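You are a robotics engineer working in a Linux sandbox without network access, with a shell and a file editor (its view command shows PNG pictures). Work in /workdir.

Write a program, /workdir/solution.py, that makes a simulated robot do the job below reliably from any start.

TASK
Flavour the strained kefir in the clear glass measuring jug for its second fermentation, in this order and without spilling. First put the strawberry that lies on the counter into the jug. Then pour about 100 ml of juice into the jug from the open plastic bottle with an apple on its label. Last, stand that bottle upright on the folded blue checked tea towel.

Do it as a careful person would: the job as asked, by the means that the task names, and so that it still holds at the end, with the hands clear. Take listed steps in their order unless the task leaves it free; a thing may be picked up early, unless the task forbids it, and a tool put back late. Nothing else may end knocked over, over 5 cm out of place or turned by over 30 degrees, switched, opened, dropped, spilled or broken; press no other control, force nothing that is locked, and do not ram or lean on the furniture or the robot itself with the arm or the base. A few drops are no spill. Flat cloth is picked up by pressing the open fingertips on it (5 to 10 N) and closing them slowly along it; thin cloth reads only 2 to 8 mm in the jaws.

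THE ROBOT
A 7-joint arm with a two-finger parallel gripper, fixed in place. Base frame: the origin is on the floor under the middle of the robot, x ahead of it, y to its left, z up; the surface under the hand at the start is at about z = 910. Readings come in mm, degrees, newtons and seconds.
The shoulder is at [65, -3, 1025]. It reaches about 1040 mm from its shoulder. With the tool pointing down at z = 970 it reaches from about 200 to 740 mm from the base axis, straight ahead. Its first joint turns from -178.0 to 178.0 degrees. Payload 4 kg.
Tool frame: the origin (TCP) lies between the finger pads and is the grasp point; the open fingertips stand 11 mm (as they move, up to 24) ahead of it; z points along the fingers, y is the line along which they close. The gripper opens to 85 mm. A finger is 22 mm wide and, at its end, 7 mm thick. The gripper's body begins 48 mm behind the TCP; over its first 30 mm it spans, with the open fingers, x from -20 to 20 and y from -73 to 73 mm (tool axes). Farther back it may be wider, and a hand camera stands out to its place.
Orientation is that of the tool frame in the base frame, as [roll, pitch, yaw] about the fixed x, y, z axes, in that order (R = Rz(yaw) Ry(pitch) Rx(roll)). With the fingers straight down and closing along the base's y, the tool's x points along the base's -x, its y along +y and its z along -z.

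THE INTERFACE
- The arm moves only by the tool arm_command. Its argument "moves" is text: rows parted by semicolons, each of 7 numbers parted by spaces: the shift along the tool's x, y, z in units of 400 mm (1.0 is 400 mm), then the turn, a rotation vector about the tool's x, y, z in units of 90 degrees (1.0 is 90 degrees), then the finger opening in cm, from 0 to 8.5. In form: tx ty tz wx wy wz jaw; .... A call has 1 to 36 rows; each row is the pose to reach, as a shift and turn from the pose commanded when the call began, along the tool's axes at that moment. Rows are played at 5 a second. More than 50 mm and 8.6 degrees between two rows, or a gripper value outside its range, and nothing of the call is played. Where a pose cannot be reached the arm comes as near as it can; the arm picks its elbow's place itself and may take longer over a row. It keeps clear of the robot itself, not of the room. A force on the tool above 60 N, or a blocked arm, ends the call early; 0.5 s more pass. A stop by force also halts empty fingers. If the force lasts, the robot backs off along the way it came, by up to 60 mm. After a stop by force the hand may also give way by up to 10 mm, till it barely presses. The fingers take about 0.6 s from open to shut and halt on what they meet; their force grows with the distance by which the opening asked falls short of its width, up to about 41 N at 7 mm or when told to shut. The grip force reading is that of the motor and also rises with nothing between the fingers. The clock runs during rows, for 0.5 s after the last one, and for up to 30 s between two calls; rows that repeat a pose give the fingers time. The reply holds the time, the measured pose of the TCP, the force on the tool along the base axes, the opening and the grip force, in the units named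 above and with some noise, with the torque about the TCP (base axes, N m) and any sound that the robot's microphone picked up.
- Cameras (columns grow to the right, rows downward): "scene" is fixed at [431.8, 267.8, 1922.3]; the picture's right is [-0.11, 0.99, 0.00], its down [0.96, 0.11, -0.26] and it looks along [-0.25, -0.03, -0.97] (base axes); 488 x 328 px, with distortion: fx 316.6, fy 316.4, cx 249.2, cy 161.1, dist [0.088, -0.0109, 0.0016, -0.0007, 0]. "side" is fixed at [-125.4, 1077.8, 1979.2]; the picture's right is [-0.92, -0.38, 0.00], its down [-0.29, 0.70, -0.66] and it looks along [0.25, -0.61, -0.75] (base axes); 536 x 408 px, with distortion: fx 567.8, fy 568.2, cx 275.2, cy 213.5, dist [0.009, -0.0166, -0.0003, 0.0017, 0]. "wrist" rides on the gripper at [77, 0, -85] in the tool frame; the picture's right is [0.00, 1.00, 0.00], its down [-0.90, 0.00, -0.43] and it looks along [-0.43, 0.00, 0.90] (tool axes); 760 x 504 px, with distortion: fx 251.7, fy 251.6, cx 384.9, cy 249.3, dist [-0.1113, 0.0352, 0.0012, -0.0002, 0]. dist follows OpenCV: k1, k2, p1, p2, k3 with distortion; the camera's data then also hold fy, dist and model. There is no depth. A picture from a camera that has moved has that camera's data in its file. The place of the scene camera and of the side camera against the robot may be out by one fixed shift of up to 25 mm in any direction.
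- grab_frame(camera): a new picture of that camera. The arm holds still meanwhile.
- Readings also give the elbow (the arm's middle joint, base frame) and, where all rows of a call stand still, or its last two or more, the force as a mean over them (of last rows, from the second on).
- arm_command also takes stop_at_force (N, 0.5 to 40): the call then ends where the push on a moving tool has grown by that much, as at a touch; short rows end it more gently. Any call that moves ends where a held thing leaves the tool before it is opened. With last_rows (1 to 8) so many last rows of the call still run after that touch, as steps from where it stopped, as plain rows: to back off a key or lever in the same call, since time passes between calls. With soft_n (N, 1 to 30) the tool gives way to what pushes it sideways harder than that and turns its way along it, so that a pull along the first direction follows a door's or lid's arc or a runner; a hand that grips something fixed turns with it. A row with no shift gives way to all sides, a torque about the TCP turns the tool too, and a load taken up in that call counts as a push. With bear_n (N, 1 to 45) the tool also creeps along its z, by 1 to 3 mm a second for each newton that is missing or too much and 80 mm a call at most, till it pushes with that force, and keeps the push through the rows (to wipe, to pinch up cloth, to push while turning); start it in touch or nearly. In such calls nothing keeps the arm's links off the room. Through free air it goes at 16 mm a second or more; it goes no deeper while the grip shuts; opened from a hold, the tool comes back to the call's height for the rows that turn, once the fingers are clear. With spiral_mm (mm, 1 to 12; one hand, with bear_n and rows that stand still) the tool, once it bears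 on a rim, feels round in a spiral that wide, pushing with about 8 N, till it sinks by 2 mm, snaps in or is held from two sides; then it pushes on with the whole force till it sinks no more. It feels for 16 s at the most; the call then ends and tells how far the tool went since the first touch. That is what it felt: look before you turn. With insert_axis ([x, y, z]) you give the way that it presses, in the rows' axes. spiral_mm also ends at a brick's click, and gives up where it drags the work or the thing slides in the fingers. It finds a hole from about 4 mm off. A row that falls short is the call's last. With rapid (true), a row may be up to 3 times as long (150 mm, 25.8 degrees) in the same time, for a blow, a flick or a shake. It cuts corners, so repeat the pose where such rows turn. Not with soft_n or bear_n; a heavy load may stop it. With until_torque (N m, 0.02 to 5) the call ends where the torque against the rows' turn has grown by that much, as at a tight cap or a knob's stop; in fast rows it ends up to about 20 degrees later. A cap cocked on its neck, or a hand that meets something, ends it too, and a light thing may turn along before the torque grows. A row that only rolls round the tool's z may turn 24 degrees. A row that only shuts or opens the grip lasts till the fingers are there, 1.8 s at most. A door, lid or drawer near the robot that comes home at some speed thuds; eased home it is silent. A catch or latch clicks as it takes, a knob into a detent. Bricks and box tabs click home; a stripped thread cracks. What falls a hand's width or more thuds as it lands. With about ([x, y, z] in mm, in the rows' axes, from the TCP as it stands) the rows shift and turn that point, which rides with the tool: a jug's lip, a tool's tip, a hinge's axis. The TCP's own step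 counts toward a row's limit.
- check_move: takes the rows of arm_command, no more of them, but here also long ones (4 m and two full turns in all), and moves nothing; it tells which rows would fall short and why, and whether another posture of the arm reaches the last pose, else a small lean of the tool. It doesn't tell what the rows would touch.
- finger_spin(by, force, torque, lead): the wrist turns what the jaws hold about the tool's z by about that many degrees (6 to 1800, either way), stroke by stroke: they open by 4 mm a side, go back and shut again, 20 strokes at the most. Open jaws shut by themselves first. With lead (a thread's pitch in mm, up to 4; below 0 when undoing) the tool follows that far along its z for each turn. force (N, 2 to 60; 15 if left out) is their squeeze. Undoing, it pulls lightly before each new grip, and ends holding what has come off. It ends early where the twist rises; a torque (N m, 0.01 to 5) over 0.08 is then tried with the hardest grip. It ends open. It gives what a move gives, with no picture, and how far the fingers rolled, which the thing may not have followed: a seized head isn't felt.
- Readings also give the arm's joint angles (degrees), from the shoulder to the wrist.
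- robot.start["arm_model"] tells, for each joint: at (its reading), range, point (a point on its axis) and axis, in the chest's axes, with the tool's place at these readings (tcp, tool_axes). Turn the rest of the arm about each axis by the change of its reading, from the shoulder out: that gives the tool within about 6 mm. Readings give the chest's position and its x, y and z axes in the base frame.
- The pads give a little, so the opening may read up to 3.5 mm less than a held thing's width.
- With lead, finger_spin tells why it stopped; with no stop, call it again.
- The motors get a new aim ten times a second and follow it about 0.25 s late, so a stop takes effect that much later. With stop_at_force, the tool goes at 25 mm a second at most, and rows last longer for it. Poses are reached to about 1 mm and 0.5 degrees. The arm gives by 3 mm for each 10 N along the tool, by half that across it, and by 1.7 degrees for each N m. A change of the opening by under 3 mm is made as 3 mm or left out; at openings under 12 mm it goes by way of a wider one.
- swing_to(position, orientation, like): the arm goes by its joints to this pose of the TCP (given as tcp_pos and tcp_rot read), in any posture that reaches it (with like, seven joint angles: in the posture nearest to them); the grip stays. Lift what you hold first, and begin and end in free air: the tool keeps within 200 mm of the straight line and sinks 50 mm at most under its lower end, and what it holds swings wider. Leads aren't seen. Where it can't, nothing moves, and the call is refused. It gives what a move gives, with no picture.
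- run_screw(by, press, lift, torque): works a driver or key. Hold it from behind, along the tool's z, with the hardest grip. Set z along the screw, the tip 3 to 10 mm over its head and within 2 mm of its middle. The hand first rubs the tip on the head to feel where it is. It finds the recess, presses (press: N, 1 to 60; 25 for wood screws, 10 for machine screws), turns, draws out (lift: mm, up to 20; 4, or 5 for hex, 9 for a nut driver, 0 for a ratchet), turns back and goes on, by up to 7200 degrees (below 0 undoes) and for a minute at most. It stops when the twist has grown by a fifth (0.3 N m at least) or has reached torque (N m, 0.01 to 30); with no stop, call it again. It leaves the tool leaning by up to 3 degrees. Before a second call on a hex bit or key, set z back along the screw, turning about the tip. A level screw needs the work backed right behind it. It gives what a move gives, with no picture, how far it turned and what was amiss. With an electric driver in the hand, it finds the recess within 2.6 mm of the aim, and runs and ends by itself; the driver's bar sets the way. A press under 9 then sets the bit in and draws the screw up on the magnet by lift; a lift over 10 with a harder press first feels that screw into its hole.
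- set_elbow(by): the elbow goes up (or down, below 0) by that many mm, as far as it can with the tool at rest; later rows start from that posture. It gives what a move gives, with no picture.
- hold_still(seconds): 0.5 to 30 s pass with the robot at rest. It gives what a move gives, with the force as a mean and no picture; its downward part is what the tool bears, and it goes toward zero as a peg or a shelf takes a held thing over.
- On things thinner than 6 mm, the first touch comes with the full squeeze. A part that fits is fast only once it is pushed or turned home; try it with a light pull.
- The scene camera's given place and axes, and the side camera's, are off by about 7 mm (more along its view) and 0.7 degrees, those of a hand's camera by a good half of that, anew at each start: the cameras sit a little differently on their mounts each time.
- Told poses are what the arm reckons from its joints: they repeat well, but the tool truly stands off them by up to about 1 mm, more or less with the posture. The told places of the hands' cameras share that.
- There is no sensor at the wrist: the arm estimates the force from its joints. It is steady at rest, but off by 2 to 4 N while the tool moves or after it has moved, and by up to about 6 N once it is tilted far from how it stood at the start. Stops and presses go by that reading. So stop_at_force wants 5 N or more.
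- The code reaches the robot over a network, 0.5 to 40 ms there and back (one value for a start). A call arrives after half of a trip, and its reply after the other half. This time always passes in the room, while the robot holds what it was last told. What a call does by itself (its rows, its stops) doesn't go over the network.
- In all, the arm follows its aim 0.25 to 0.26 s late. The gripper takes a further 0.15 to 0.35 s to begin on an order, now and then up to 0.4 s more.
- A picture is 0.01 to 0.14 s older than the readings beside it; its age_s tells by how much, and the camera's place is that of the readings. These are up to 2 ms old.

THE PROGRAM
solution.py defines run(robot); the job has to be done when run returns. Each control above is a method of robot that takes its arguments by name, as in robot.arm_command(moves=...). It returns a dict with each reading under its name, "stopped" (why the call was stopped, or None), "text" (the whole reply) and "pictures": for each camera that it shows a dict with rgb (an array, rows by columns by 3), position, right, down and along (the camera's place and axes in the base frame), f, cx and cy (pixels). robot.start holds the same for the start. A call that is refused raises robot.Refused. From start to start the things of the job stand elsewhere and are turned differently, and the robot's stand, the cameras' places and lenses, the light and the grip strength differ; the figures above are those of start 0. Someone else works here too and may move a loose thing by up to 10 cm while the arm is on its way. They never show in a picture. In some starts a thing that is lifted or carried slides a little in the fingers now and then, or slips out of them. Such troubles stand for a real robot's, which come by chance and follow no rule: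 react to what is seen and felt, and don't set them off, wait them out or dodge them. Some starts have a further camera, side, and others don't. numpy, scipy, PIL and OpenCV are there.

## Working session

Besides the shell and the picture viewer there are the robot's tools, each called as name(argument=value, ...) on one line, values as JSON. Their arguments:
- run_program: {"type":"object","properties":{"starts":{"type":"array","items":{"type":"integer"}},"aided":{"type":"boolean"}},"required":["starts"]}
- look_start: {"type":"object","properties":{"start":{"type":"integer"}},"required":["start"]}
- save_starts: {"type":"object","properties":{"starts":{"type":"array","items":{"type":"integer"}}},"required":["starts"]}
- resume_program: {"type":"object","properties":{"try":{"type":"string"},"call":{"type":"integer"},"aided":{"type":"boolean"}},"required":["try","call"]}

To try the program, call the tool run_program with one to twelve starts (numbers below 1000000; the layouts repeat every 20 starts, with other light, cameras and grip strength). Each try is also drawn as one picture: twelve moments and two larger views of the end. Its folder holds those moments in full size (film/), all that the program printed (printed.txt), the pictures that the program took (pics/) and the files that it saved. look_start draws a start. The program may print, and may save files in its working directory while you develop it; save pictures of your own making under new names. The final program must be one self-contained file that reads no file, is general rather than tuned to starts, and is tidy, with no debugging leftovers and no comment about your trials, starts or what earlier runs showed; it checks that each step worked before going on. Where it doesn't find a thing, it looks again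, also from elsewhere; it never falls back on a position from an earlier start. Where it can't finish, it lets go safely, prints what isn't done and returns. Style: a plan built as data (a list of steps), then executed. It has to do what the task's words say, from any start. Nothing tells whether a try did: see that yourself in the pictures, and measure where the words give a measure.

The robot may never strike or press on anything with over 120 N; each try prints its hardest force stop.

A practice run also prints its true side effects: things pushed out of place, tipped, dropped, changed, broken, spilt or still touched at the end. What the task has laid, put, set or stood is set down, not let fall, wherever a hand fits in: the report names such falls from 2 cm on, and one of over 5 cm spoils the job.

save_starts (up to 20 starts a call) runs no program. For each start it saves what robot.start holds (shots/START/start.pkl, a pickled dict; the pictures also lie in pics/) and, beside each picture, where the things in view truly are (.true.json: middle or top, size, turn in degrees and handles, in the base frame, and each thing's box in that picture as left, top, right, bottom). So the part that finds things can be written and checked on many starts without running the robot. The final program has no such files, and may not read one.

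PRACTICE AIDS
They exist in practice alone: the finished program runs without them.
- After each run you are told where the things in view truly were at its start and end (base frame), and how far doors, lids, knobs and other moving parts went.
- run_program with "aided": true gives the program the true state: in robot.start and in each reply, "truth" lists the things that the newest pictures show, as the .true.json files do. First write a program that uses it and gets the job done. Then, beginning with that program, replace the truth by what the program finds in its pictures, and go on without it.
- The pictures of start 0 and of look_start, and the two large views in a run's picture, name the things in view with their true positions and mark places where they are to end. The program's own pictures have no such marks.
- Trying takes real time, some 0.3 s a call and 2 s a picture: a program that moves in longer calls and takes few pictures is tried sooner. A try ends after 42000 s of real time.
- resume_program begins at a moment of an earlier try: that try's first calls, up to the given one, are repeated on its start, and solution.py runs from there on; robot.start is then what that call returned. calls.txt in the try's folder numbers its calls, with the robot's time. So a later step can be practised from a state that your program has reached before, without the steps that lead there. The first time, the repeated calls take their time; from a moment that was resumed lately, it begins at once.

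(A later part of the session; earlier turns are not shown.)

```bash
cd /workdir && cat src/60_job*
```

```text
# ---------------------------------------------------------------- the steps

SURVEYS = (((-40, -6, 28, 62), 80), ((-55, -25, 10, 45, 68), 68), ((-45, -20, 5, 30, 55), 88))
# For a close look at each thing: the height to aim at, the distance and the dip.
VIEWPOINTS = {"strawberry": (BERRY_MIDDLE, 260, 80), "jug": (KEFIR_HEIGHT, 280, 80),
              "bottle": (LABEL_TOP, 300, 58), "towel": (TOWEL_HEIGHT, 380, 70)}


class Job(Scene):
    """The steps of the job, and how far it has come."""

    def __init__(self, robot):
        super().__init__(Arm(robot))
        self.surveys = itertools.cycle(SURVEYS)
        self.calibrated = False
        self.carried, self.taken_from = None, None
        self.way_out, self.blind_spots = [], set()
        self.berry_in_jug, self.bottle_on_towel = False, False
        self.poured = 0.0

    # ---- looking

    def view_of(self, picture):
        balls = [hand_balls(self.arm.jaw)]
        if self.carried == "strawberry":
            balls.append([(0, 0, 12, 24)])
        if self.hold:
            balls.append(moved_balls(self.hold.pose, bottle_core()))
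        return View(picture, self.rig, moved_balls(self.arm.measured(), np.vstack(balls)))

    def look(self):
        view = self.view_of(self.arm.robot.grab_frame(camera="wrist")["pictures"]["wrist"])
        if self.hold:
            self.hold.follow(view, self.arm.measured())
        return view

    def missing(self):
        settled = (self.carried, "strawberry" if self.berry_in_jug else None)
        return [name for name in FINDERS if name not in self.things and name not in settled]

    def note(self, name, found):
        """Keeps the place of a thing that was looked for. Returns whether it was found."""
        if found:
            self.things[name] = found
            if name == "strawberry" and "jug" in self.things:
                self.berry_in_jug = apart(found.place, self.things["jug"].place) < KEFIR_RADIUS + 5
        return found is not None

    def search(self, name, views, patch):
        """Looks for a thing on a patch of the counter."""
        if name != "bottle" and "bottle" in self.things:
            views = [view.without(moved_balls(pose(self.things["bottle"].place), bottle_core())) for view in views]
        rise = (15 * self.berry_in_jug + self.poured) / JUG_ML_PER_MM
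        return self.note(name, find_jug(views, patch, rise) if name == "jug" else FINDERS[name](views, patch))

    def spot(self, name, view):
        """Looks for a thing near where it was."""
        before = self.things[name]
        if name == "bottle":
            return self.note(name, track_bottle(view, before, 110))
        patch = Patch(before.place, 270 if name == "towel" else 200, 1.5, before.place[2])
        patch.wanted = patch.within(before.place, 130)
        return self.search(name, [view], patch)

    def locate(self, name):
        """Has a close look at a thing, if need be from several sides, and at the tall things near it."""
        height, distance, dip = VIEWPOINTS[name]
        place = self.things[name].place
        near = [other for other in ("bottle", "jug")
                if other != name and other in self.things and apart(self.things[other].place, place) < 300]
        for further, aside in ((0, 0), (70, 30), (140, -30)):
            try:
                choice = self.viewpoint(name, place + height * UP, distance + further, dip, aside)
            except Setback:
                continue
            self.travel(choice.joints)
            view = self.look()
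            for other in near:
                self.spot(other, view)
            if self.spot(name, view):
                return
        del self.things[name]
        raise Setback(f"the {name} is no longer where it was")

    def survey(self):
        """Looks over the counter from high up, works out how the hand's camera sits, and finds what is missing."""
        self.put_back()
        azimuths, dip = next(self.surveys)
        views = [self.view_of(self.arm.reading["pictures"]["wrist"])] if self.arm.reading is self.arm.robot.start else []
        for azimuth in azimuths if self.outward(self.arm.aim[:3, 3]) < 20 else azimuths[::-1]:
            target = self.model.base + 500 * heading(azimuth) + self.rig.counter * UP
            self.travel(self.model.posture(looking_at(target, 500, azimuth, dip)))
            views.append(self.look())
        if not self.calibrated:
            calibrate(self.rig, views)
            self.calibrated = True
        patch = Patch((420, 60), 760, 2.5, self.rig.counter)
        patch.wanted = patch.within(self.model.base, 830) & ~patch.within(self.model.base, 230)
        unseen = [name for name in self.missing() if not self.search(name, views, patch)]
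        if unseen:
            raise Setback(f"not seen: {', '.join(unseen)}")

    # ---- getting there and away

    def travel(self, joints):
        """Takes the hand through free air. Where it can, it stays above the bottle, which may have been moved."""
        self.arm.travel(joints, self.obstacles(floor=BOTTLE_HEIGHT), self.obstacles())

    def approach(self, name, choice):
        """Goes along the chosen poses to a thing. It looks from each but the last, and corrects the next by that.

        Where the thing does not show at its place, it looks from elsewhere. If the thing has not moved after all,
        the next approach does without that look.
        """
        planned = self.things[name]
        self.travel(choice.joints)
        for count, goal in enumerate(choice.poses):
            self.go(shifted(goal, self.things[name].place - planned.place), step=12, angle=4)
            self.way_out = [earlier[:3, 3] - goal[:3, 3] for earlier in choice.poses[:count]][::-1]
            if goal is choice.poses[-1] or (name, count) in self.blind_spots:
                continue
            if not (self.spot(name, self.look()) and self.stays(name, planned)):
                self.things[name] = planned
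                self.leave()
                self.locate(name)
                if self.stays(name, planned):
                    self.blind_spots.add((name, count))
                raise Setback(f"the {name} did not show at its place")

    def stays(self, name, before):
        """Whether a thing still stands as it did."""
        thing, fold = self.things[name], 4 if name == "bottle" else 2
        return apart(thing.place, before.place) < 12 and abs(wrap(fold * (thing.yaw - before.yaw))) < fold * 20

    def go(self, *waypoints, **options):
        """Moves, and checks that the arm got there and still has what it carries."""
        arrived = self.arm.move(*waypoints, **options)
        self.check_grip()
        if not arrived:
            raise Setback(f"the arm did not get through ({self.arm.reading['stopped'] or 'out of reach'})")

    def leave(self):
        """Takes the hand back out to free air."""
        start, way, self.way_out = self.arm.aim, self.way_out, []
        if way:
            self.arm.move(*(shifted(start, shift) for shift in way), step=15)

    def check_grip(self):
        """Notices when the carried thing has left the fingers. It is then looked for under the hand."""
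        name, reading = self.carried, self.arm.reading
        if name is None or reading["grip_force"] > 0.7:
            return
        self.things[name] = self.taken_from._replace(place=np.append(self.arm.measured()[:2, 3], self.rig.counter))
        back = -100 * self.arm.aim[:3, 2]
        self.carried, self.hold, self.way_out = None, None, [back, back + 100 * UP] if self.hold else self.way_out
        raise Setback(f"the {name} has slipped out of the fingers")

    def recover(self):
        """After a setback: opens an empty hand and takes it out to free air."""
        with contextlib.suppress(Setback):
            if self.carried:
                self.arm.wait(0.5)
                self.check_grip()
        if not self.carried and self.arm.jaw < BERRY_OPENING:
            self.arm.set_jaw(self.arm.jaw + 8)
        elif not self.carried and self.arm.jaw > BERRY_OPENING:
            self.arm.set_jaw(OPEN)
        self.leave()

    def put_back(self):
        """Sets a held bottle down where it was taken from."""
        if self.carried == "bottle":
            self.set_down(self.taken_from.place, *self.setting_down(self.taken_from.place))

    def let_go(self):
        """Sets down whatever is in the hand, where it was taken from."""
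        self.put_back()
        if self.carried == "strawberry":
            self.things["strawberry"] = self.taken_from
            choice = self.berry_grasp()
            self.travel(choice.joints)
            self.arm.move(*choice.poses, step=12, stop_at_force=7)
            self.arm.set_jaw(BERRY_OPENING)
            self.carried = None
            self.arm.move(*choice.poses[-2::-1])

    # ---- the strawberry

    def pick_berry(self):
        self.arm.set_jaw(BERRY_OPENING)
        self.locate("strawberry")
        if self.berry_in_jug:
            return
        self.approach("strawberry", self.berry_grasp())
        for width in (BERRY_GRIP, BERRY_GRIP, BERRY_GRIP - 2):
            self.arm.set_jaw(42)
            self.arm.set_jaw(width)
            if self.arm.reading["grip_force"] > 2:
                break
        else:
            raise Setback("the fingers missed the strawberry")
        self.carried, self.taken_from = "strawberry", self.things.pop("strawberry")
        self.leave()
        self.check_grip()

    def put_berry(self):
        self.approach("jug", self.berry_release())
        self.arm.set_jaw(self.arm.jaw + 7)
        self.carried = None
        self.leave()
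        self.things["strawberry"] = self.things["jug"]
        if not (self.spot("strawberry", self.look()) and self.berry_in_jug):
            self.locate("strawberry")

    # ---- the bottle

    def take_bottle(self):
        self.arm.set_jaw(OPEN)
        self.locate("bottle")
        self.approach("bottle", self.bottle_grasp())
        self.arm.set_jaw(74, BOTTLE_GRIP)
        if not BOTTLE_GRIP + 1.5 < self.arm.reading["gripper_width"] < 76:
            raise Setback("the fingers did not close on the bottle's faces")
        tool, place = self.arm.measured(), self.things["bottle"].place
        azimuth = bearing(tool[:3, 2])
        across = heading(azimuth + 90)
        self.hold = Hold(tool, pose(place - across * (across @ (place - tool[:3, 3]))) @ turn("z", azimuth))
        self.carried, self.taken_from = "bottle", self.things.pop("bottle")
        self.look()
        self.go(shifted(self.arm.aim, 10 * UP), step=5)
        self.go(self.carrying(place, azimuth), step=15)
        self.way_out = []
        self.look()
        self.check_hold()

    def check_hold(self):
        """Sets the bottle down for a new grip once it has slid too far."""
        if not self.hold.is_firm():
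            self.put_back()
            raise Setback("the bottle has slid in the fingers")

    def carry_to(self, goal):
        self.go(*self.way_to(goal), step=25, angle=5)

    def peek(self, name, stance=None, azimuth=None):
        """Looks past the held bottle at a thing, if need be from elsewhere too, and checks that it has not moved."""
        planned = self.things[name]
        target = planned.place + VIEWPOINTS[name][0] * UP
        for wider, aside in ((0.0, 0), (0.35, -25), (0.5, 25)):
            if wider or not stance:
                stance = self.peeking_stance(target, (stance.azimuth if stance else azimuth) + aside, wider)
            self.carry_to(self.peeking(target, stance, wider))
            if self.spot(name, self.look()):
                if wider or apart(self.things[name].place, planned.place) > 20:
                    raise Setback(f"the {name} has been moved")
                return
        del self.things[name]
        raise Setback(f"the {name} is no longer where it was")

    def pour(self):
        """Pours by weight, then checks by the level in the righted bottle. Too little leads to another pour."""
        before, earlier = self.hold.content, self.poured
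        content, doubt = (before, 30) if before else (640 - earlier, 50)
        stance = self.pouring_stance(tilt_for(content - 220))
        self.peek("jug", stance)
        tilts = np.linspace(SAFE_TILT, tilt_for(content + 2 * doubt), 8)
        self.hold.level = None
        try:
            self.go(*(self.pouring(stance, tilt) for tilt in tilts), step=15)
            left = self.meter(stance, Gauge(content, doubt, tilts[-1], self.arm.reading["clock"]))
        finally:
            if self.hold:
                self.arm.move(*(self.pouring(stance, tilt) for tilt in tilts[::-1]), step=20)
                self.arm.move(self.way_to(self.arm.aim)[0], step=20, angle=4)
        self.arm.wait(2.0)
        self.check_grip()
        self.look()
        after = self.hold.content
        if before and after and before - after < self.poured - earlier - 50 and after < left - 25:
            self.poured = earlier + max(before - after, 0)
            raise Setback("the level shows that too little has run out")
        self.check_hold()

    def meter(self, stance, gauge):
        """Tilts the bottle on whenever the flow is slow, until enough has run out. Returns what should be left."""
        wanted = JUICE_WANTED - self.poured
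        try:
            while gauge.volume(1.3) < wanted and gauge.tilt < TILTS.max():
                if gauge.sluggish() and gauge.volume(5.0) < wanted:
                    tilt = tilt_for(bottle_room(gauge.tilt) - np.clip(wanted - gauge.volume(0), 20, 45))
                    self.go(self.pouring(stance, tilt))
                    gauge.moved(self.arm.reading["clock"], tilt)
                self.arm.wait(0.5)
                self.check_grip()
                gauge.weigh(self.arm.reading["clock"], self.arm.reading["mean force"])
        finally:
            self.poured += gauge.volume(0.8)
        return gauge.expected(gauge.left)

    def set_down(self, place, azimuth, way):
        """Stands the held bottle at a place, by touch, and takes the hand away."""
        self.carry_to(self.carrying(place, azimuth))
        self.look()
        self.way_out = [(CARRY_HEIGHT - 40) * UP]
        self.go(self.standing(place + 30 * UP, azimuth), step=15, angle=3)
        self.look()
        felt = not self.arm.move(self.standing(place - 22 * UP, azimuth), step=2.5, stop_at_force=7)
        self.check_grip()
        foot = (self.arm.measured() @ self.hold.pose)[:3, 3]
        if not felt or abs(foot[2] - place[2]) > 14:
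            raise Setback("the bottle did not touch down at the expected height")
        self.arm.set_jaw(68, 74, OPEN)
        self.things["bottle"] = Thing(np.append(foot[:2], place[2]), azimuth)
        self.carried, self.hold, self.way_out = None, None, way
        self.leave()

    def stand_bottle(self):
        self.peek("towel", azimuth=self.setting_down(self.things["towel"].place + TOWEL_HEIGHT * UP)[0])
        place = self.things["towel"].place + TOWEL_HEIGHT * UP
        self.set_down(place, *self.setting_down(place))
        self.arm.move(shifted(self.arm.aim, 60 * UP), shifted(self.arm.aim, 60 * UP) @ turn("y", -30), step=20)
        view = self.look()
        for name in [name for name in ("bottle", "towel") if not self.spot(name, view)]:
            self.locate(name)
        self.bottle_on_towel = apart(self.things["bottle"].place, self.things["towel"].place) < 42
        if not self.bottle_on_towel:
            raise Setback("the bottle does not stand well on the towel")
```

```bash
cd /workdir && cat src/70_plan* src/55_scene* && cat fake.py && cat tmp/j1.py
```

```text
# ---------------------------------------------------------------- the plan

Step = namedtuple("Step", "task action done tries")

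PLAN = [
    Step("find the things", Job.survey, lambda job: not job.missing(), 5),
    Step("pick up the strawberry", Job.pick_berry, lambda job: job.berry_in_jug or job.carried == "strawberry", 8),
    Step("put the strawberry into the jug", Job.put_berry, lambda job: job.berry_in_jug, 8),
    Step("pick up the bottle", Job.take_bottle, lambda job: job.bottle_on_towel or job.carried == "bottle", 8),
    Step("pour the juice", Job.pour, lambda job: job.poured > JUICE_WANTED - JUICE_SLACK, 6),
    Step("stand the bottle on the towel", Job.stand_bottle, lambda job: job.bottle_on_towel, 6),
]


def run(robot):
    """Always works on the first step that is not done, so that a setback leads back to the step that mends it."""
    job, tries = Job(robot), Counter()
    while True:
        step = next((step for step in PLAN if not step.done(job)), None)
        if step is None:
            print(f"Done: the strawberry and about {job.poured:.0f} ml of juice are in the jug, "
                  "and the bottle stands on the towel.")
            return
        if tries[step.task] == step.tries:
            break
        tries[step.task] += 1
        try:
            step.action(job)
        except (Setback, robot.Refused) as trouble:
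            print(f"Trying to {step.task}: {trouble}.")
            job.recover()
    try:
        job.let_go()
    except (Setback, robot.Refused) as trouble:
        print(f"Trying to let go: {trouble}.")
    print("Not done: " + "; ".join(step.task for step in PLAN if not step.done(job)) + ".")


# ---------------------------------------------------------------- choosing the moves

Option = namedtuple("Option", "cost joints poses")
Stance = namedtuple("Stance", "azimuth side")

CAMERA = pose((77, 0, -85)) @ turn("y", -25.5) @ turn("z", 90)


def looking_at(target, distance, azimuth, dip):
    """The tool's pose that shows the target a little above the picture's middle, clear of the fingers."""
    sight = turn("z", azimuth) @ turn("y", dip) @ [1, 0, 0, 0]
    facing = aimed((0, 0, 0), azimuth, dip - 17)
    return shifted(facing, target - distance * sight[:3] - (facing @ CAMERA)[:3, 3])


def side_ways(azimuth):
    """Ways from a side grip back and up to free air, as shifts, each with its cost."""
    for back, rise in ((95, 20), (65, 85), (30, 135)):
        way = rise * UP - back * heading(azimuth)
        yield rise / 20, [way / 2, way, way + max(20, 110 - rise) * UP]


def cheapest(options, purpose):
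    """The key and the value of the cheapest of the options that exist."""
    options = [(key, option) for key, option in options.items() if option]
    if not options:
        raise Setback(f"there is no way to {purpose}")
    return min(options, key=lambda item: item[1].cost)


class Scene:
    """What is known of the things, and the moves that suit it."""

    def __init__(self, arm):
        self.arm, self.model = arm, arm.model
        self.rig = Rig()
        self.things = {}
        self.hold = None

    def outward(self, place):
        return bearing(place - self.model.base)

    def in_hand(self):
        """The hand, and the bottle if it is held, as balls in the tool frame."""
        balls = hand_balls(self.arm.jaw)
        return balls if self.hold is None else np.vstack([balls, moved_balls(self.hold.pose, bottle_balls())])

    def obstacles(self, *but, floor=0.0):
        """The robot's mast, the counter and the tall things on it as cylinders, but for those named."""
        cylinders = [MAST] if "counter" in but else [MAST, (0, 0, 5000, self.rig.counter + floor)]
        for name, outline in (("jug", JUG_OUTLINE), ("bottle", BOTTLE_OUTLINE)):
            if name in self.things and name not in but:
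                x, y, z = self.things[name].place
                cylinders += [(x, y, radius, z + height) for radius, height in outline]
        return cylinders

    def option(self, poses, cost, cylinders, wrist_up=False, joints=None, room=25.0):
        """Rates a row of tool poses by the joints' margins and the gaps to the obstacles, or gives None."""
        in_hand = self.in_hand()
        if min(gap_to(moved_balls(p, in_hand), cylinders) for p in poses) < 2:
            return None
        first = self.model.posture(poses[0], wrist_up) if joints is None else joints
        track = None if first is None else self.model.follow(poses, first)
        if track is None:
            return None
        gap, margin = self.arm.gap(track, in_hand, cylinders), self.model.margin(track)
        if gap < 2 or margin < 3:
            return None
        effort = np.abs(track[0] - self.arm.joints).max() / 30
        return Option(cost + effort + 2 * shortfall(gap, room) + 2 * shortfall(margin, 18), track[0], poses)

    def viewpoint(self, name, target, distance, dip, aside):
        """A pose near the wanted one from which nothing tall hides a thing."""
        cylinders, screens, options = self.obstacles(), self.obstacles(name, "jug", "counter"), {}
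        for off, flatter, further in itertools.product((0, -25, 25, -50, 50, -80, 80), (0, 15), (0, 60, 120)):
            tool = looking_at(target, distance + further, self.outward(target) + aside + off, dip - flatter)
            sight = np.column_stack([np.linspace((tool @ CAMERA)[:3, 3], target, 15), np.zeros(15)])
            cost = abs(off) / 3 + flatter + further / 5 + shortfall(gap_to(sight, screens), 25)
            options[off, flatter, further] = self.option([tool], cost, cylinders, room=60)
        return cheapest(options, f"look at the {name}")[1]

    # ---- with the strawberry

    def berry_grasp(self):
        """From a hover down onto the strawberry, the fingers across its widest part where there is room."""
        berry = self.things["strawberry"]
        middle, yaw = berry.place + BERRY_MIDDLE * UP, berry.yaw
        cylinders, balls, options = self.obstacles("counter"), hand_balls(BERRY_GRIP), {}
        for twist, lean, roll in itertools.product((0, -20, 20, -40, 40), (0, 12, -12, 24, -24, 36), (0, -8, 8)):
            for flip in (0, 180):
                grasp = aimed(middle, yaw + twist + flip, 90 - lean) @ turn("x", roll) @ pose((0, 0, -12))
                grasp = shifted(grasp, shortfall(lowest(grasp, balls), self.rig.counter + 5) * UP)
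                near = grasp @ pose((0, 0, -50))
                cost = 0.6 * abs(twist) + 0.4 * abs(lean) + abs(roll)
                options[twist, flip, lean, roll] = self.option([shifted(near, 50 * UP), near, grasp], cost, cylinders)
        return cheapest(options, "reach the strawberry")[1]

    def berry_release(self):
        """From a hover with the jug in sight down into it, as deep as the knuckles allow."""
        rim, cylinders, options = self.things["jug"].place + JUG_HEIGHT * UP, self.obstacles("jug"), {}
        for yaw, lean in itertools.product(range(0, 360, 20), (0, 8, 16, 24, -8, -16)):
            poses = [aimed(rim, yaw, 90 - lean) @ pose((x, 0, z)) for x, z in ((-25, -100), (-15, -45), (0, 27))]
            options[yaw, lean] = self.option(poses, abs(lean), cylinders)
        return cheapest(options, "reach into the jug")[1]

    # ---- with the bottle

    def bottle_grasp(self):
        """From high up down to the bottle's side, the fingers on two flat faces and the palm clear of it."""
        bottle, cylinders, options = self.things["bottle"], self.obstacles("bottle"), {}
        for azimuth, pitch in itertools.product(bottle.yaw + 90 * np.arange(4), (10, 18, 26)):
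            grasp = aimed(bottle.place + GRIP_HEIGHT * UP + 0.6 * (8 - pitch) * heading(azimuth), azimuth, pitch)
            high = shifted(grasp, (BOTTLE_HEIGHT - GRIP_HEIGHT + 70) * UP - 80 * heading(azimuth))
            for cost, way in side_ways(azimuth):
                poses = [high, *(shifted(grasp, shift) for shift in way[::-1]), grasp]
                option = self.option([*poses, shifted(grasp, CARRY_HEIGHT * UP)], cost + (pitch - 10) / 2, cylinders,
                                     wrist_up=True)
                options[azimuth, pitch, cost] = option and option._replace(poses=poses)
        return cheapest(options, "reach the bottle")[1]

    def tool_for(self, bottle):
        return bottle @ np.linalg.inv(self.hold.pose)

    def standing(self, place, azimuth):
        """The tool's pose that has the bottle upright with its foot at a place."""
        return self.tool_for(pose(place) @ turn("z", azimuth))

    def carrying(self, place, azimuth):
        """The tool's pose that has the bottle upright over a place, high enough to pass the jug."""
        return self.standing((place[0], place[1], self.rig.counter + CARRY_HEIGHT), azimuth)

    def way_to(self, goal):
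        """Tool poses that right the bottle, carry it round the robot and end in the goal."""
        ends = []
        for tool in (self.arm.aim, goal):
            foot = tool @ self.hold.pose
            middle = carry(foot, GRIP_HEIGHT * UP)
            azimuth = self.outward(middle)
            ends.append((apart(middle, self.model.base), azimuth, wrap(bearing(foot[:3, 0]) - azimuth)))
        return [*(self.carrying(self.model.base + radius * heading(azimuth), azimuth + aside)
                  for radius, azimuth, aside in np.linspace(*ends, 7)), goal]

    def carry_option(self, poses, cost, cylinders):
        """Rates carrying the bottle to the first of the poses and on through the others."""
        return self.option([*self.way_to(poses[0]), *poses[1:]], cost, cylinders, joints=self.arm.joints, room=12)

    def peeking(self, target, stance, wider=0.0):
        """The bottle tipped just short of a target, so that the camera sees past it, and high enough to pass the jug."""
        tool = self.tool_for(turn("z", stance.azimuth) @ turn("y", 12) @ turn("x", -stance.side * SAFE_TILT))
        camera = tool @ CAMERA
        sight = camera[:3, :3] @ unit([-0.85 * stance.side, -wider, 1])
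        height = camera[2, 3] - lowest(tool, self.in_hand()) + self.rig.counter + JUG_HEIGHT + 22
        return shifted(tool, target + (height - target[2]) / sight[2] * sight - camera[:3, 3])

    def pouring(self, stance, tilt):
        """The bottle tilted with its lip over the jug, as low as jug and counter allow."""
        jug, (azimuth, side) = self.things["jug"].place, stance
        lip = pose(jug - heading(azimuth + 90 * side) * (15 + 2 * shortfall(tilt, 55)))
        tool = self.tool_for(lip @ turn("z", azimuth) @ turn("x", -side * tilt)
                             @ pose((0, -side * MOUTH_RADIUS, -BOTTLE_HEIGHT)))
        x, y, z, size = moved_balls(tool, self.in_hand()).T
        lift, reach = self.rig.counter + 58 + size - z, size + 10
        for radius, height in JUG_OUTLINE:
            outside = np.maximum(np.hypot(x - jug[0], y - jug[1]) - radius, 0)
            above = np.where(outside < reach, np.sqrt(np.maximum(reach ** 2 - outside ** 2, 0)), 3 * (reach - outside))
            lift = np.maximum(lift, jug[2] + height + above - z)
        return shifted(tool, lift.max() * UP)

    def pouring_stance(self, last_tilt):
        """The hand's azimuth and the side to tip to."""
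        jug, cylinders, options = self.things["jug"].place, self.obstacles(), {}
        for aside, side in itertools.product((-75, -60, -45, -30, -15, 15, 30, 45, 60, 75), (-1, 1)):
            stance = Stance(self.outward(jug) + aside, side)
            poses = [self.peeking(jug + KEFIR_HEIGHT * UP, stance),
                     *(self.pouring(stance, tilt) for tilt in np.linspace(SAFE_TILT, last_tilt + 3, 5))]
            options[stance] = self.carry_option(poses, abs(aside) / 15, cylinders)
        return cheapest(options, "pour")[0]

    def peeking_stance(self, target, azimuth, wider):
        """A stance near an azimuth from which to peek at a target."""
        stances = [Stance(azimuth + off, side) for off in (0, -20, 20, -40, 40, -70, 70) for side in (-1, 1)]
        return cheapest({stance: self.carry_option([self.peeking(target, stance, wider)],
                                                   abs(stance.azimuth - azimuth) / 4, self.obstacles())
                         for stance in stances}, "look past the bottle")[0]

    def setting_down(self, place):
        """The hand's azimuth for standing the bottle at a place, and the way out from there."""
        cylinders, options, ways = self.obstacles(floor=-20), {}, {}
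        for aside in (-100, -85, -70, -55, -40, -25, 0, 25, 40, 55, 70, 85, 100):
            azimuth = self.outward(place) + aside
            down = self.standing(place, azimuth)
            for cost, way in side_ways(azimuth):
                poses = [self.carrying(place, azimuth), down, *(shifted(down, shift) for shift in way)]
                options[azimuth, cost], ways[azimuth, cost] = self.carry_option(poses, cost + abs(aside) / 15, cylinders), way
        key = cheapest(options, "set the bottle down")[0]
        return key[0], ways[key]
"""kinematic stand-in for the robot, to try the planner offline"""
import pickle,json,sys,time,io,contextlib,glob
for _f in sorted(glob.glob('/workdir/src/*.py')): exec(compile(open(_f).read(),_f,'exec'))
np.set_printoptions(precision=0,suppress=True,linewidth=200)
NAMES={'strawberry':'strawberry','jug':'glass measuring jug','bottle':'apple juice bottle','towel':'folded tea towel'}
W={}
class View:
    def __init__(s,*a): pass
    def without(s,b): return s
def calibrate(*a): pass
def truth(n): return W[n]
FINDERS={n:(lambda views,patch,n=n: truth(n)) for n in FINDERS}
def find_jug(v,p,r): return truth('jug')
def track_bottle(v,near,s): return truth('bottle')
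class Hold:
    def __init__(s,tool,bottle): s.pose=np.linalg.inv(tool)@bottle; s.n=0; s.level=None
    def follow(s,*a): s.level=W['level']-W['fake'].ml/4.6
    def is_firm(s): return True
    @property
    def content(s): return s.level and bottle_room(0,s.level-BOTTLE_HEIGHT)
class Fake:
    class Refused(Exception): pass
    def __init__(s,k,jitter=None):
        s.start=pickle.load(open(f'/workdir/shots/{k}/start.pkl','rb')); s.m=Kinematics(s.start); s.q=np.array(s.start['joint angles']); s.t=0; s.jaw=85; s.margin=99
        T={t['name']:t for t in json.load(open(f'/workdir/shots/{k}/pics/000_scene.true.json'))['things']}
        for n in NAMES:
            t=T[NAMES[n]]; p=np.array(t['centre'],float); p[2]=910
            if n=='jug': p-=16*heading(t['yaw'])
            W[n]=Thing(p,t['yaw'])
        W['level']=110+k*2; s.ml=0; W['fake']=s; s.c0=bottle_room(0,W['level']-BOTTLE_HEIGHT)+(k%3-1)*25
        if jitter: jitter(W)
    def rep(s,text='',stopped=None):
        T=s.m.forward(s.q)[0]; s.margin=min(s.margin,s.m.margin(s.q)); job=W['job']
        if job.carried=='strawberry': W['strawberry']=Thing(T[:3,3]*(1,1,0)+910*UP,0)
        if job.hold: B=T@job.hold.pose; W['bottle']=Thing(B[:3,3],bearing(B[:3,0]))
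        w=68 if s.jaw==60 else max(s.jaw,32)
        return {'stopped':stopped,'text':text,'clock':s.t,'tcp_pos':T[:3,3],'tcp_rot':Rotation.from_matrix(T[:3,:3]).as_euler('xyz',degrees=True),'joint angles':s.q,'grip_force':5*(w>s.jaw),'gripper_width':w,'wrist_force':[0,0,0],'mean force':[0,0,s.ml/98],'pictures':s.start['pictures']}
    def grab_frame(s,camera): return s.rep()
    def hold_still(s,seconds):
        s.flow(seconds+.05)
        return s.rep()
    def flow(s,dt):
        s.t+=dt; job=W['job']
        if job.hold:
            tilt=np.degrees(np.arccos((s.m.forward(s.q)[0]@job.hold.pose)[2,2].clip(-1,1)))
            if tilt>60: E=max(0,s.c0-s.ml-bottle_room(tilt)); s.ml+=E-E/(1+.0025*E*dt)
    def check_move(s,moves): return {'text':''}
    def swing_to(s,position,orientation,like):
        for q in np.linspace(s.q,like,8)[1:]:
            P=s.m.forward(q)[1]
            if min(apart(p,MAST) for p in np.linspace(P[3],P[5],9))<150: OUT.append('REF'); raise s.Refused('no')
        s.t+=abs(s.q-like).max()/18+.5; s.q=np.array(like); return s.rep()
    def arm_command(s,moves,**kw):
        T=s.m.forward(s.q)[0]; job=W['job']
        for r in moves.split(';'):
            v=np.array(r.split(),float); s.jaw=round(v[6]*10,2); s.flow(.2)
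            G=T@pose(v[:3]*400,Rotation.from_rotvec(v[3:6]*90,degrees=True).as_matrix())
            q=s.m.follow([G],s.q)
            if q is None: print('SHORT'); return s.rep('out of reach')
            s.q=q[0]; s.margin=min(s.margin,s.m.margin(s.q))
            if 'stop_at_force' in kw and job.hold and (G@job.hold.pose)[2,3]<927: return s.rep(stopped='force')
        s.flow(.5); return s.rep()
_i=Job.__init__
def _init(s,r): _i(s,r); W['job']=s
Job.__init__=_init
_ch=cheapest; OUT=[]
def cheapest(o,p):
    c=_ch(o,p); OUT.append('%s %.0f(%d)'%(p.split()[-1][:5],c[1].cost,sum(x is not None for x in o.values()))); return c
def trial(k,jitter=None):
    f=Fake(k,jitter); OUT.clear(); t=time.time(); b=io.StringIO()
    with contextlib.redirect_stdout(b): run(f)
    print(k,'t=%.0f cpu=%.1f m=%.0f ml=%.0f'%(f.t,time.time()-t,f.margin,f.ml),'REF%d'%OUT.count('REF'),*[o for o in OUT if o!='REF'][:12],b.getvalue().replace('\n','|').replace('the strawberry and about ','').split(' ml of')[0][:200],flush=True)
if __name__=='__main__':
    for k in (map(int,sys.argv[1:]) if len(sys.argv)>1 else range(20)): trial(k)
import sys; sys.path.insert(0,'/workdir')
from fake import *
R={'strawberry':22,'jug':85,'bottle':45,'towel':105}
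def make(seed):
    rng=np.random.default_rng(seed)
    def jitter(W):
        name=['strawberry','jug','bottle','bottle','towel'][seed%5]
        for _ in range(200):
            p=W[name].place+rng.uniform(50,100)*heading(rng.uniform(0,360))
            if all(apart(p,W[o].place)>R[o]+R[name]+15 for o in R if o!=name) and 330<apart(p,(60,0))<760: break
        W[name]=Thing(p,rng.uniform(0,360)); print('  ',name,p[:2],'r',round(apart(p,(60,0))),end=' | ')
    return jitter
for seed in range(int(sys.argv[1]),int(sys.argv[2])): trial((seed//5)%20,make(seed))
```

```bash
cd /workdir && cat src/30_view* src/35_calib* src/40_find*
```

```text
# ---------------------------------------------------------------- pictures

class Rig:
    """What the survey tells of the set-up: the camera's seat on the hand, the counter's height and its hue."""

    def __init__(self):
        self.mount, self.counter, self.hue = np.eye(4), NOMINAL_COUNTER, np.zeros(2)


class View:
    """One picture of the hand's camera. Balls (in the base frame) mark what hides part of it."""

    def __init__(self, picture, rig, balls):
        self.rig = rig
        axes = Rotation.from_matrix(np.transpose([picture["right"], picture["down"], picture["along"]]))
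        self.told = pose(picture["position"], axes.as_matrix())
        self.lens = np.array([[picture["f"], 0, picture["cx"]], [0, picture.get("fy", picture["f"]), picture["cy"]],
                              [0, 0, 1.0]])
        self.distortion = np.array(picture.get("dist", np.zeros(5)), float)
        logs = np.log(cv2.GaussianBlur(np.asarray(picture["rgb"], np.float32), (0, 0), 0.6) + 6)
        self.light, self.ratios = logs.mean(axis=2), logs[..., :2] - logs[..., 1:]
        self.free = self.clear_of(balls)

    @property
    def frame(self):
        return self.told @ self.rig.mount

    @property
    def place(self):
        return self.frame[:3, 3]

    @property
    def red(self):
        """Red over green, as against the counter."""
        return self.ratios[..., 0] - float(self.rig.hue[0])

    @property
    def yellow(self):
        """Green over blue, as against the counter."""
        return self.ratios[..., 1] - float(self.rig.hue[1])

    @property
    def warm(self):
        """Red over blue, as against the counter."""
        return self.red + self.yellow

    def clear_of(self, balls):
        """Which pixels look past the balls."""
        height, width = self.light.shape
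        pixels = np.stack(np.meshgrid(np.arange(2, width, 4), np.arange(2, height, 4)), -1)
        offsets = balls[:, :3] - self.place
        sine = (balls[:, 3] + 3) / np.linalg.norm(offsets, axis=1)
        ahead = (sine < 1) & (offsets @ self.frame[:3, 2] > 20)
        cosine = self.rays(pixels) @ unit(offsets[ahead]).T
        free = (cosine < np.sqrt(1 - sine[ahead] ** 2)).all(axis=1).reshape(pixels.shape[:2])
        return cv2.resize(free.astype(np.uint8), (width, height), interpolation=cv2.INTER_NEAREST)

    def without(self, balls):
        """This view with what lies behind the balls left out."""
        view = copy.copy(self)
        view.free = self.free & self.clear_of(balls)
        return view

    def project(self, points):
        local = carry(np.linalg.inv(self.frame), points)
        depth = np.maximum(local[..., 2], 1e-3)
        x, y = np.clip(local[..., 0] / depth, -2.5, 2.5), np.clip(local[..., 1] / depth, -2.5, 2.5)
        k1, k2, p1, p2, k3 = self.distortion
        r2 = x * x + y * y
        bend = np.maximum(1 + r2 * (k1 + r2 * (k2 + r2 * k3)), 0.6)
        u = x * bend + 2 * p1 * x * y + p2 * (r2 + 2 * x * x)
        v = y * bend + p1 * (r2 + 2 * y * y) + 2 * p2 * x * y
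        return np.stack([u, v], -1) * self.lens.diagonal()[:2] + self.lens[:2, 2]

    def straightened(self, pixels):
        """The pixels' rays in the camera's own axes."""
        flat = cv2.undistortPointsIter(np.asarray(pixels, float).reshape(-1, 1, 2), self.lens, self.distortion,
                                       None, None, (cv2.TERM_CRITERIA_COUNT, 20, 0)).reshape(-1, 2)
        return unit(np.column_stack([flat, np.ones(len(flat))]))

    def rays(self, pixels):
        return self.straightened(pixels) @ self.frame[:3, :3].T

    def sample(self, image, points):
        """An image's values at the points (rows by columns by 3), and which of them are in sight."""
        pixels = self.project(points).astype(np.float32)
        seen = cv2.remap(self.free, pixels, None, cv2.INTER_NEAREST) > 0
        return cv2.remap(image, pixels, None, cv2.INTER_LINEAR, borderMode=cv2.BORDER_REPLICATE), seen


class Patch:
    """A square of the counter as a grid: columns along x, rows along y."""

    def __init__(self, middle, half, step, counter):
        steps = np.arange(-half, half + step / 2, step)
        x, y = np.meshgrid(middle[0] + steps, middle[1] + steps)
        self.points, self.step = np.stack([x, y, np.full_like(x, counter)], -1), step
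        self.wanted = np.ones(x.shape, bool)

    def at(self, row, column):
        return self.points[0, 0] + self.step * np.array([column, row, 0])

    def within(self, middle, radius):
        return np.linalg.norm(self.points[..., :2] - middle[:2], axis=2) < radius

    def lifted(self, view, image, height):
        """An image as it would lie at a height over the patch, and where that is in sight."""
        return view.sample(image, self.points + height * UP)

    def band(self, inner, outer):
        """A ring-shaped kernel that sums to one, and the direction of each of its cells from the middle."""
        steps = np.arange(-np.ceil(outer / self.step), np.ceil(outer / self.step) + 1) * self.step
        offsets = steps[None, :] + 1j * steps[:, None]
        radius = np.abs(offsets)
        weights = np.clip(np.minimum(radius - inner if inner else np.inf, outer - radius) / self.step + 0.5, 0, 1)
        return weights / weights.sum(), np.angle(offsets)

    @staticmethod
    def spread(image, kernel):
        return cv2.filter2D(image.astype(np.float32), -1, kernel, borderType=cv2.BORDER_CONSTANT)

    def mean(self, values, seen, inner, outer):
        """The mean of what is seen in a ring round each point. It fades where little of the ring is seen."""
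        kernel = self.band(inner, outer)[0]
        return self.spread(values * seen, kernel) / np.maximum(self.spread(seen, kernel), 0.6)

    def roundness(self, view, height, inner, outer, order):
        """How well the edges at a height follow a ring round each point: bright outside (order 1) or any (order 2)."""
        light, seen = self.lifted(view, view.light, height)
        slope = cv2.Sobel(light, -1, 1, 0) + 1j * cv2.Sobel(light, -1, 0, 1)
        seen = cv2.erode(seen.astype(np.uint8), np.ones((3, 3)))
        edges = seen * (slope / np.hypot(np.abs(slope), 0.25 * self.step)) ** order
        kernel, angle = self.band(inner, outer)
        total = (self.spread(edges.real, kernel * np.cos(order * angle))
                 + self.spread(edges.imag, kernel * np.sin(order * angle)))
        return total / np.sqrt(np.maximum(self.spread(seen, kernel), 0.4))

    def peak(self, scores):
        """The place of the best score, and that score."""
        place, score = summit(scores)
        return self.at(*place), score


def summit(image):
    """The row and column of an image's highest point, finer than its pixels, and its height."""
    peak = np.unravel_index(np.argmax(image), image.shape)
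    place = np.array(peak, float)
    for axis, line in enumerate((image[:, peak[1]], image[peak[0]])):
        if 0 < peak[axis] < len(line) - 1:
            before, top, after = line[peak[axis] - 1:peak[axis] + 2]
            place[axis] += (after - before) / (2 * (2 * top - before - after) + 1e-9)
    return place, float(image[peak])


def ramp(values, low, high):
    return np.clip((values - low) / (high - low), 0, 1)


def matches(first, second, counter):
    """Pixels of two views that show the same spots of the counter's speckle."""
    patch = Patch((first.place + second.place) / 2, 560, 2.0, counter)
    maps, both = [], True
    for view in (first, second):
        light, seen = patch.lifted(view, view.light, 0)
        maps.append(light - cv2.GaussianBlur(light, (0, 0), 5))
        both = both & seen & patch.within(view.place, 1.5 * (view.place[2] - counter))
    half, slack = 16, 14
    both = cv2.erode(both.astype(np.uint8), np.ones((2 * half + 9, 2 * half + 9)))
    here, there = [], []
    for row, column in itertools.product(range(half + slack, len(both) - half - slack, 24), repeat=2):
        if not both[row, column]:
            continue
        spot, area = (image[row - size:row + size + 1, column - size:column + size + 1]
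                      for image, size in zip(maps, (half, half + slack)))
        place, likeness = summit(cv2.matchTemplate(area, spot, cv2.TM_CCOEFF_NORMED))
        if likeness > 0.65 and np.abs(place - slack).max() < slack - 1:
            here.append(patch.at(row, column))
            there.append(patch.at(*(place - slack + (row, column))))
    return first.project(np.reshape(here, (-1, 3))), second.project(np.reshape(there, (-1, 3)))


def calibrate(rig, views):
    """Sets the rig so that the views agree on the counter."""
    pairs, hues = [], []
    for first, second in itertools.combinations(views, 2):
        here, there = matches(first, second, rig.counter)
        if len(here) > 4:
            pairs.append((first.told, first.straightened(here), second.told, second.straightened(there)))
            hues.append(cv2.remap(cv2.blur(first.ratios, (9, 9)), here[None].astype(np.float32), None, 0)[0])
    if not pairs:
        raise Setback("the counter is not in view")

    def unpack(x):
        return pose(x[:3], Rotation.from_rotvec(x[3:6], degrees=True).as_matrix()), NOMINAL_COUNTER + x[6]

    def on_counter(frame, rays, height):
        rays = rays @ frame[:3, :3].T
        return frame[:2, 3] + rays[:, :2] * ((height - frame[2, 3]) / rays[:, 2:])

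    def misfit(x):
        mount, height = unpack(x)
        gaps = [on_counter(first @ mount, here, height) - on_counter(second @ mount, there, height)
                for first, here, second, there in pairs]
        return np.concatenate([*(gap.ravel() for gap in gaps), np.tile(x / [4, 4, 4, 0.5, 0.5, 0.5, 1], 12)])

    rough = least_squares(misfit, np.zeros(7), loss="soft_l1").x
    rig.mount, rig.counter = unpack(least_squares(misfit, rough, loss="cauchy").x)
    rig.hue = np.median(np.vstack(hues), axis=0)


# ---------------------------------------------------------------- finding the things

Thing = namedtuple("Thing", "place yaw")


def pooled(views, patch, scores):
    """The views' scores over a patch as one: a view counts where it sees the counter steeply."""
    total, weight = 0.0, 0.0
    for view in views:
        steep = ramp(unit(view.place - patch.points)[..., 2], 0.35, 0.85)
        share = steep * patch.spread(patch.lifted(view, view.light, KEFIR_HEIGHT)[1], patch.band(0, 30)[0])
        if share.max() > 0.05:
            total, weight = total + share * scores(view, patch), weight + share
    return np.where(patch.wanted, total / np.maximum(weight, 0.25 if len(views) == 1 else 1.3), 0.0)


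def berry_scores(view, patch):
    """A red spot of a strawberry's size with nothing red round it."""
    red, seen = patch.lifted(view, ramp(view.red, 0.45, 0.9), BERRY_MIDDLE)
    return patch.mean(red, seen, 0, 14) - 2 * patch.mean(red, seen, 29, 38)


def find_berry(views, patch):
    """The middle of the red outline, and the direction to the green leaves or, if they are hidden, from the tip."""
    place, score = patch.peak(pooled(views, patch, berry_scores))
    close = Patch(place, 45, 0.5, place[2])
    view = max(views, key=lambda view: berry_scores(view, close)[90, 90] * unit(view.place - place)[2] ** 2)
    red, seen = close.lifted(view, view.red, BERRY_MIDDLE)
    seen &= close.within(place, 34)
    parts = cv2.connectedComponents((seen & (red > 0.55)).astype(np.uint8))[1]
    sizes = np.bincount(parts[parts > 0], minlength=1)
    if score < 0.25 or sizes.max() * close.step ** 2 < 250:
        return None
    body = close.points[parts == np.argmax(sizes)][:, :2]
    outline = cv2.convexHull(body.astype(np.float32))[:, 0]
    moments = cv2.moments(outline)
    middle = np.array([moments["m10"], moments["m01"]]) / moments["m00"]
    green = close.lifted(view, ramp(view.yellow - view.red, 0.3, 0.7) * (view.red < -0.15), BERRY_MIDDLE)[0] * seen
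    if green.sum() > 8:
        stalk = np.tensordot(green, close.points[..., :2], 2) / green.sum() - body.mean(axis=0)
    else:
        stalk = middle - max(outline, key=lambda corner: apart(corner, middle))
    return Thing(np.append(middle, place[2]), bearing(stalk))


def towel_scores(view, patch):
    """A blue area of the towel's size with nothing blue round it."""
    blue, seen = patch.lifted(view, ramp(-view.warm, 0.75, 1.05), TOWEL_HEIGHT)
    return patch.mean(blue, seen, 0, 90) - patch.mean(blue, seen, 120, 140)


def find_towel(views, patch):
    """The square of the towel's size that covers most of the blue and none of the counter."""
    place, score = patch.peak(pooled(views, patch, towel_scores))
    if score < 0.2:
        return None
    close = Patch(place, 180, 2.0, place[2])

    def cloth(view, area):
        cool, seen = area.lifted(view, ramp(-view.warm, 0.2, 0.7), TOWEL_HEIGHT - 3)
        return seen * (cool - 0.5)

    evidence, fits = pooled(views, close, cloth), []
    for yaw in range(0, 90, 3):
        square = np.zeros((121, 121), np.float32)
        cv2.fillConvexPoly(square, np.round(cv2.boxPoints(((60, 60), (TOWEL_SIDE / 2,) * 2, yaw))).astype(int), 1)
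        fits.append((*close.peak(close.spread(evidence, square / square.sum())), yaw))
    place, score, yaw = max(fits, key=lambda fit: fit[1])
    return Thing(place, yaw) if score > 0.15 else None


def jug_scores(view, patch, rise=0.0):
    """The dark disc of the kefir, with the rings of the glass rim above it."""
    level, radius = KEFIR_HEIGHT + rise, KEFIR_RADIUS + rise / 7
    light, seen = patch.lifted(view, view.light - np.median(view.light[view.free > 0]), level)
    darker = patch.mean(light, seen, radius + 3, radius + 12) - patch.mean(light, seen, radius - 16, radius - 2)
    disc = patch.roundness(view, level, radius - 2, radius + 2, 1)
    rim = patch.roundness(view, JUG_HEIGHT - 4, JUG_RADIUS - 10, JUG_RADIUS, 2)
    grey = patch.mean(*patch.lifted(view, label_colour(view), level), 0, radius)
    return (np.minimum(disc, 2.5 * rim) + 1.5 * np.minimum(rim, disc) + 0.5 * np.clip(darker, 0, 0.35)
            - shortfall(0.3 - grey, 0))


def find_jug(views, patch, rise=0.0):
    place, score = patch.peak(pooled(views, patch, lambda view, area: jug_scores(view, area, rise)))
    return Thing(place, 0.0) if score > 0.62 else None


def bottle_scores(view, patch):
    """The yellow ring at the neck, with the white label under it."""
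    yellow, seen = patch.lifted(view, ring_colour(view), RING_HEIGHT)
    ring = patch.mean(yellow, seen, RING_RADIUS - 3, RING_RADIUS + 1) - np.maximum(
        patch.mean(yellow, seen, 0, RING_RADIUS - 9), patch.mean(yellow, seen, RING_RADIUS + 5, RING_RADIUS + 11))
    white, seen = patch.lifted(view, label_colour(view), LABEL_TOP - 10)
    label = patch.mean(white, seen, BOTTLE_HALF - 1, BOTTLE_HALF + 5) - patch.mean(white, seen, 0, 20)
    return ring + 0.3 * label


def ring_colour(view):
    return ramp(view.yellow - np.abs(view.red), -0.1, 0.7)


def label_colour(view):
    return ramp(-view.warm, 0.1, 0.45)


def juice_colour(view):
    return ramp(view.red, -0.05, 0.15) * ramp(view.red - view.yellow, -0.35, -0.1)


def contrast(view, image, places, points, offsets):
    """For each place, an image's mean at the points round it less its mean at these points shifted by the offsets."""
    values, seen = view.sample(image, places[:, None] + np.vstack([points, *(points + o for o in offsets)]))
    values, seen = (a.reshape(len(places), -1, len(points)) for a in (values, seen))
    return ((values[:, 0] - values[:, 1:].mean(axis=1)) * seen.all(axis=1)).mean(axis=1)


def bottle_yaw(view, place):
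    """How the square outline of the juice is turned round a place, or None where that is not plain."""
    patch = Patch(place, 70, 1.0, place[2])
    juice, seen = patch.lifted(view, cv2.GaussianBlur(juice_colour(view) - label_colour(view), (0, 0), 1), LABEL_TOP)
    juice = cv2.GaussianBlur(juice, (0, 0), 2)
    slope, outward = cv2.Sobel(juice, -1, 1, 0) + 1j * cv2.Sobel(juice, -1, 0, 1), (patch.points - place) @ [1, 1j, 0]
    weights = np.abs(slope) ** 2 * seen * patch.within(place, 62) * ((slope * outward.conj()).real < 0)
    fourfold = seen.mean() ** 2 * (weights * np.exp(4j * np.angle(slope))).sum() / (weights.sum() + 1)
    return np.angle(fourfold, deg=True) / 4 if abs(fourfold) > 0.28 else None


def label_outline(wall, camera):
    """Points on the sides and the foot of the label as a camera sees it, and the ways out of it from there."""
    sight = np.angle(((wall - camera) @ [1, 1j, 0]) / (-camera @ [1, 1j, 0]))
    across = heading(bearing(camera) - 90)
    front = wall[np.argsort(np.linalg.norm(wall - camera, axis=1))[:24:2]] + LABEL_BOTTOM * UP
    sides = [wall[end] + height * UP for end in (np.argmax(sight), np.argmin(sight))
             for height in np.linspace(LABEL_BOTTOM + 10, LABEL_TOP - 5, 12)]
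    return np.vstack([sides, front]), np.repeat([across, -across, -2 * UP], 12, axis=0)


def track_bottle(view, near, reach):
    """The bottle where it stands within reach of a known place, or None.

    It is told by its ring and the top edge of its label, and from low down by the label's whole outline.
    Its turn only shows from above.
    """
    yellow, white = ring_colour(view), label_colour(view)
    low = 1 - ramp(view.place[2] - near.place[2], BOTTLE_HEIGHT, BOTTLE_HEIGHT + 70)
    ring = circle(RING_RADIUS - 0.5, 32)
    wall = carry(turn("z", near.yaw), bottle_wall(0, circle(1, 72)))
    place = near.place
    for half, step, slack in ((reach, 2.5, 4.0), (4, 0.5, 2.5)):
        patch = Patch(place, half, step, place[2])
        places, flanks = patch.points.reshape(-1, 3), [(3 + slack) * UP, -(3 + slack) * UP, ring * (slack + 1) / 20]
        outline, outward = label_outline(wall, view.place - place)
        scores = (contrast(view, yellow, places, ring + RING_HEIGHT * UP, flanks)
                  + contrast(view, white, places, wall + (LABEL_TOP - slack) * UP, [2 * slack * UP])
                  + 0.7 * low * contrast(view, white, places, outline - slack * outward, [2 * slack * outward]))
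        place, score = patch.peak(scores.reshape(patch.wanted.shape))
    yaw = bottle_yaw(view, place) if low < 0.7 else None
    return Thing(place, yaw or near.yaw) if score > 0.22 + 0.2 * low else None


def find_bottle(views, patch):
    place, score = patch.peak(pooled(views, patch, bottle_scores))
    aslant = sorted(views, key=lambda view: abs(unit(view.place - place - LABEL_TOP * UP)[2] - 0.8))
    fits = (track_bottle(view, Thing(place, 0.0), 15) for view in aslant)
    return next(filter(None, fits), None) if score > 0.1 else None


FINDERS = {"bottle": find_bottle, "jug": find_jug, "towel": find_towel, "strawberry": find_berry}
```

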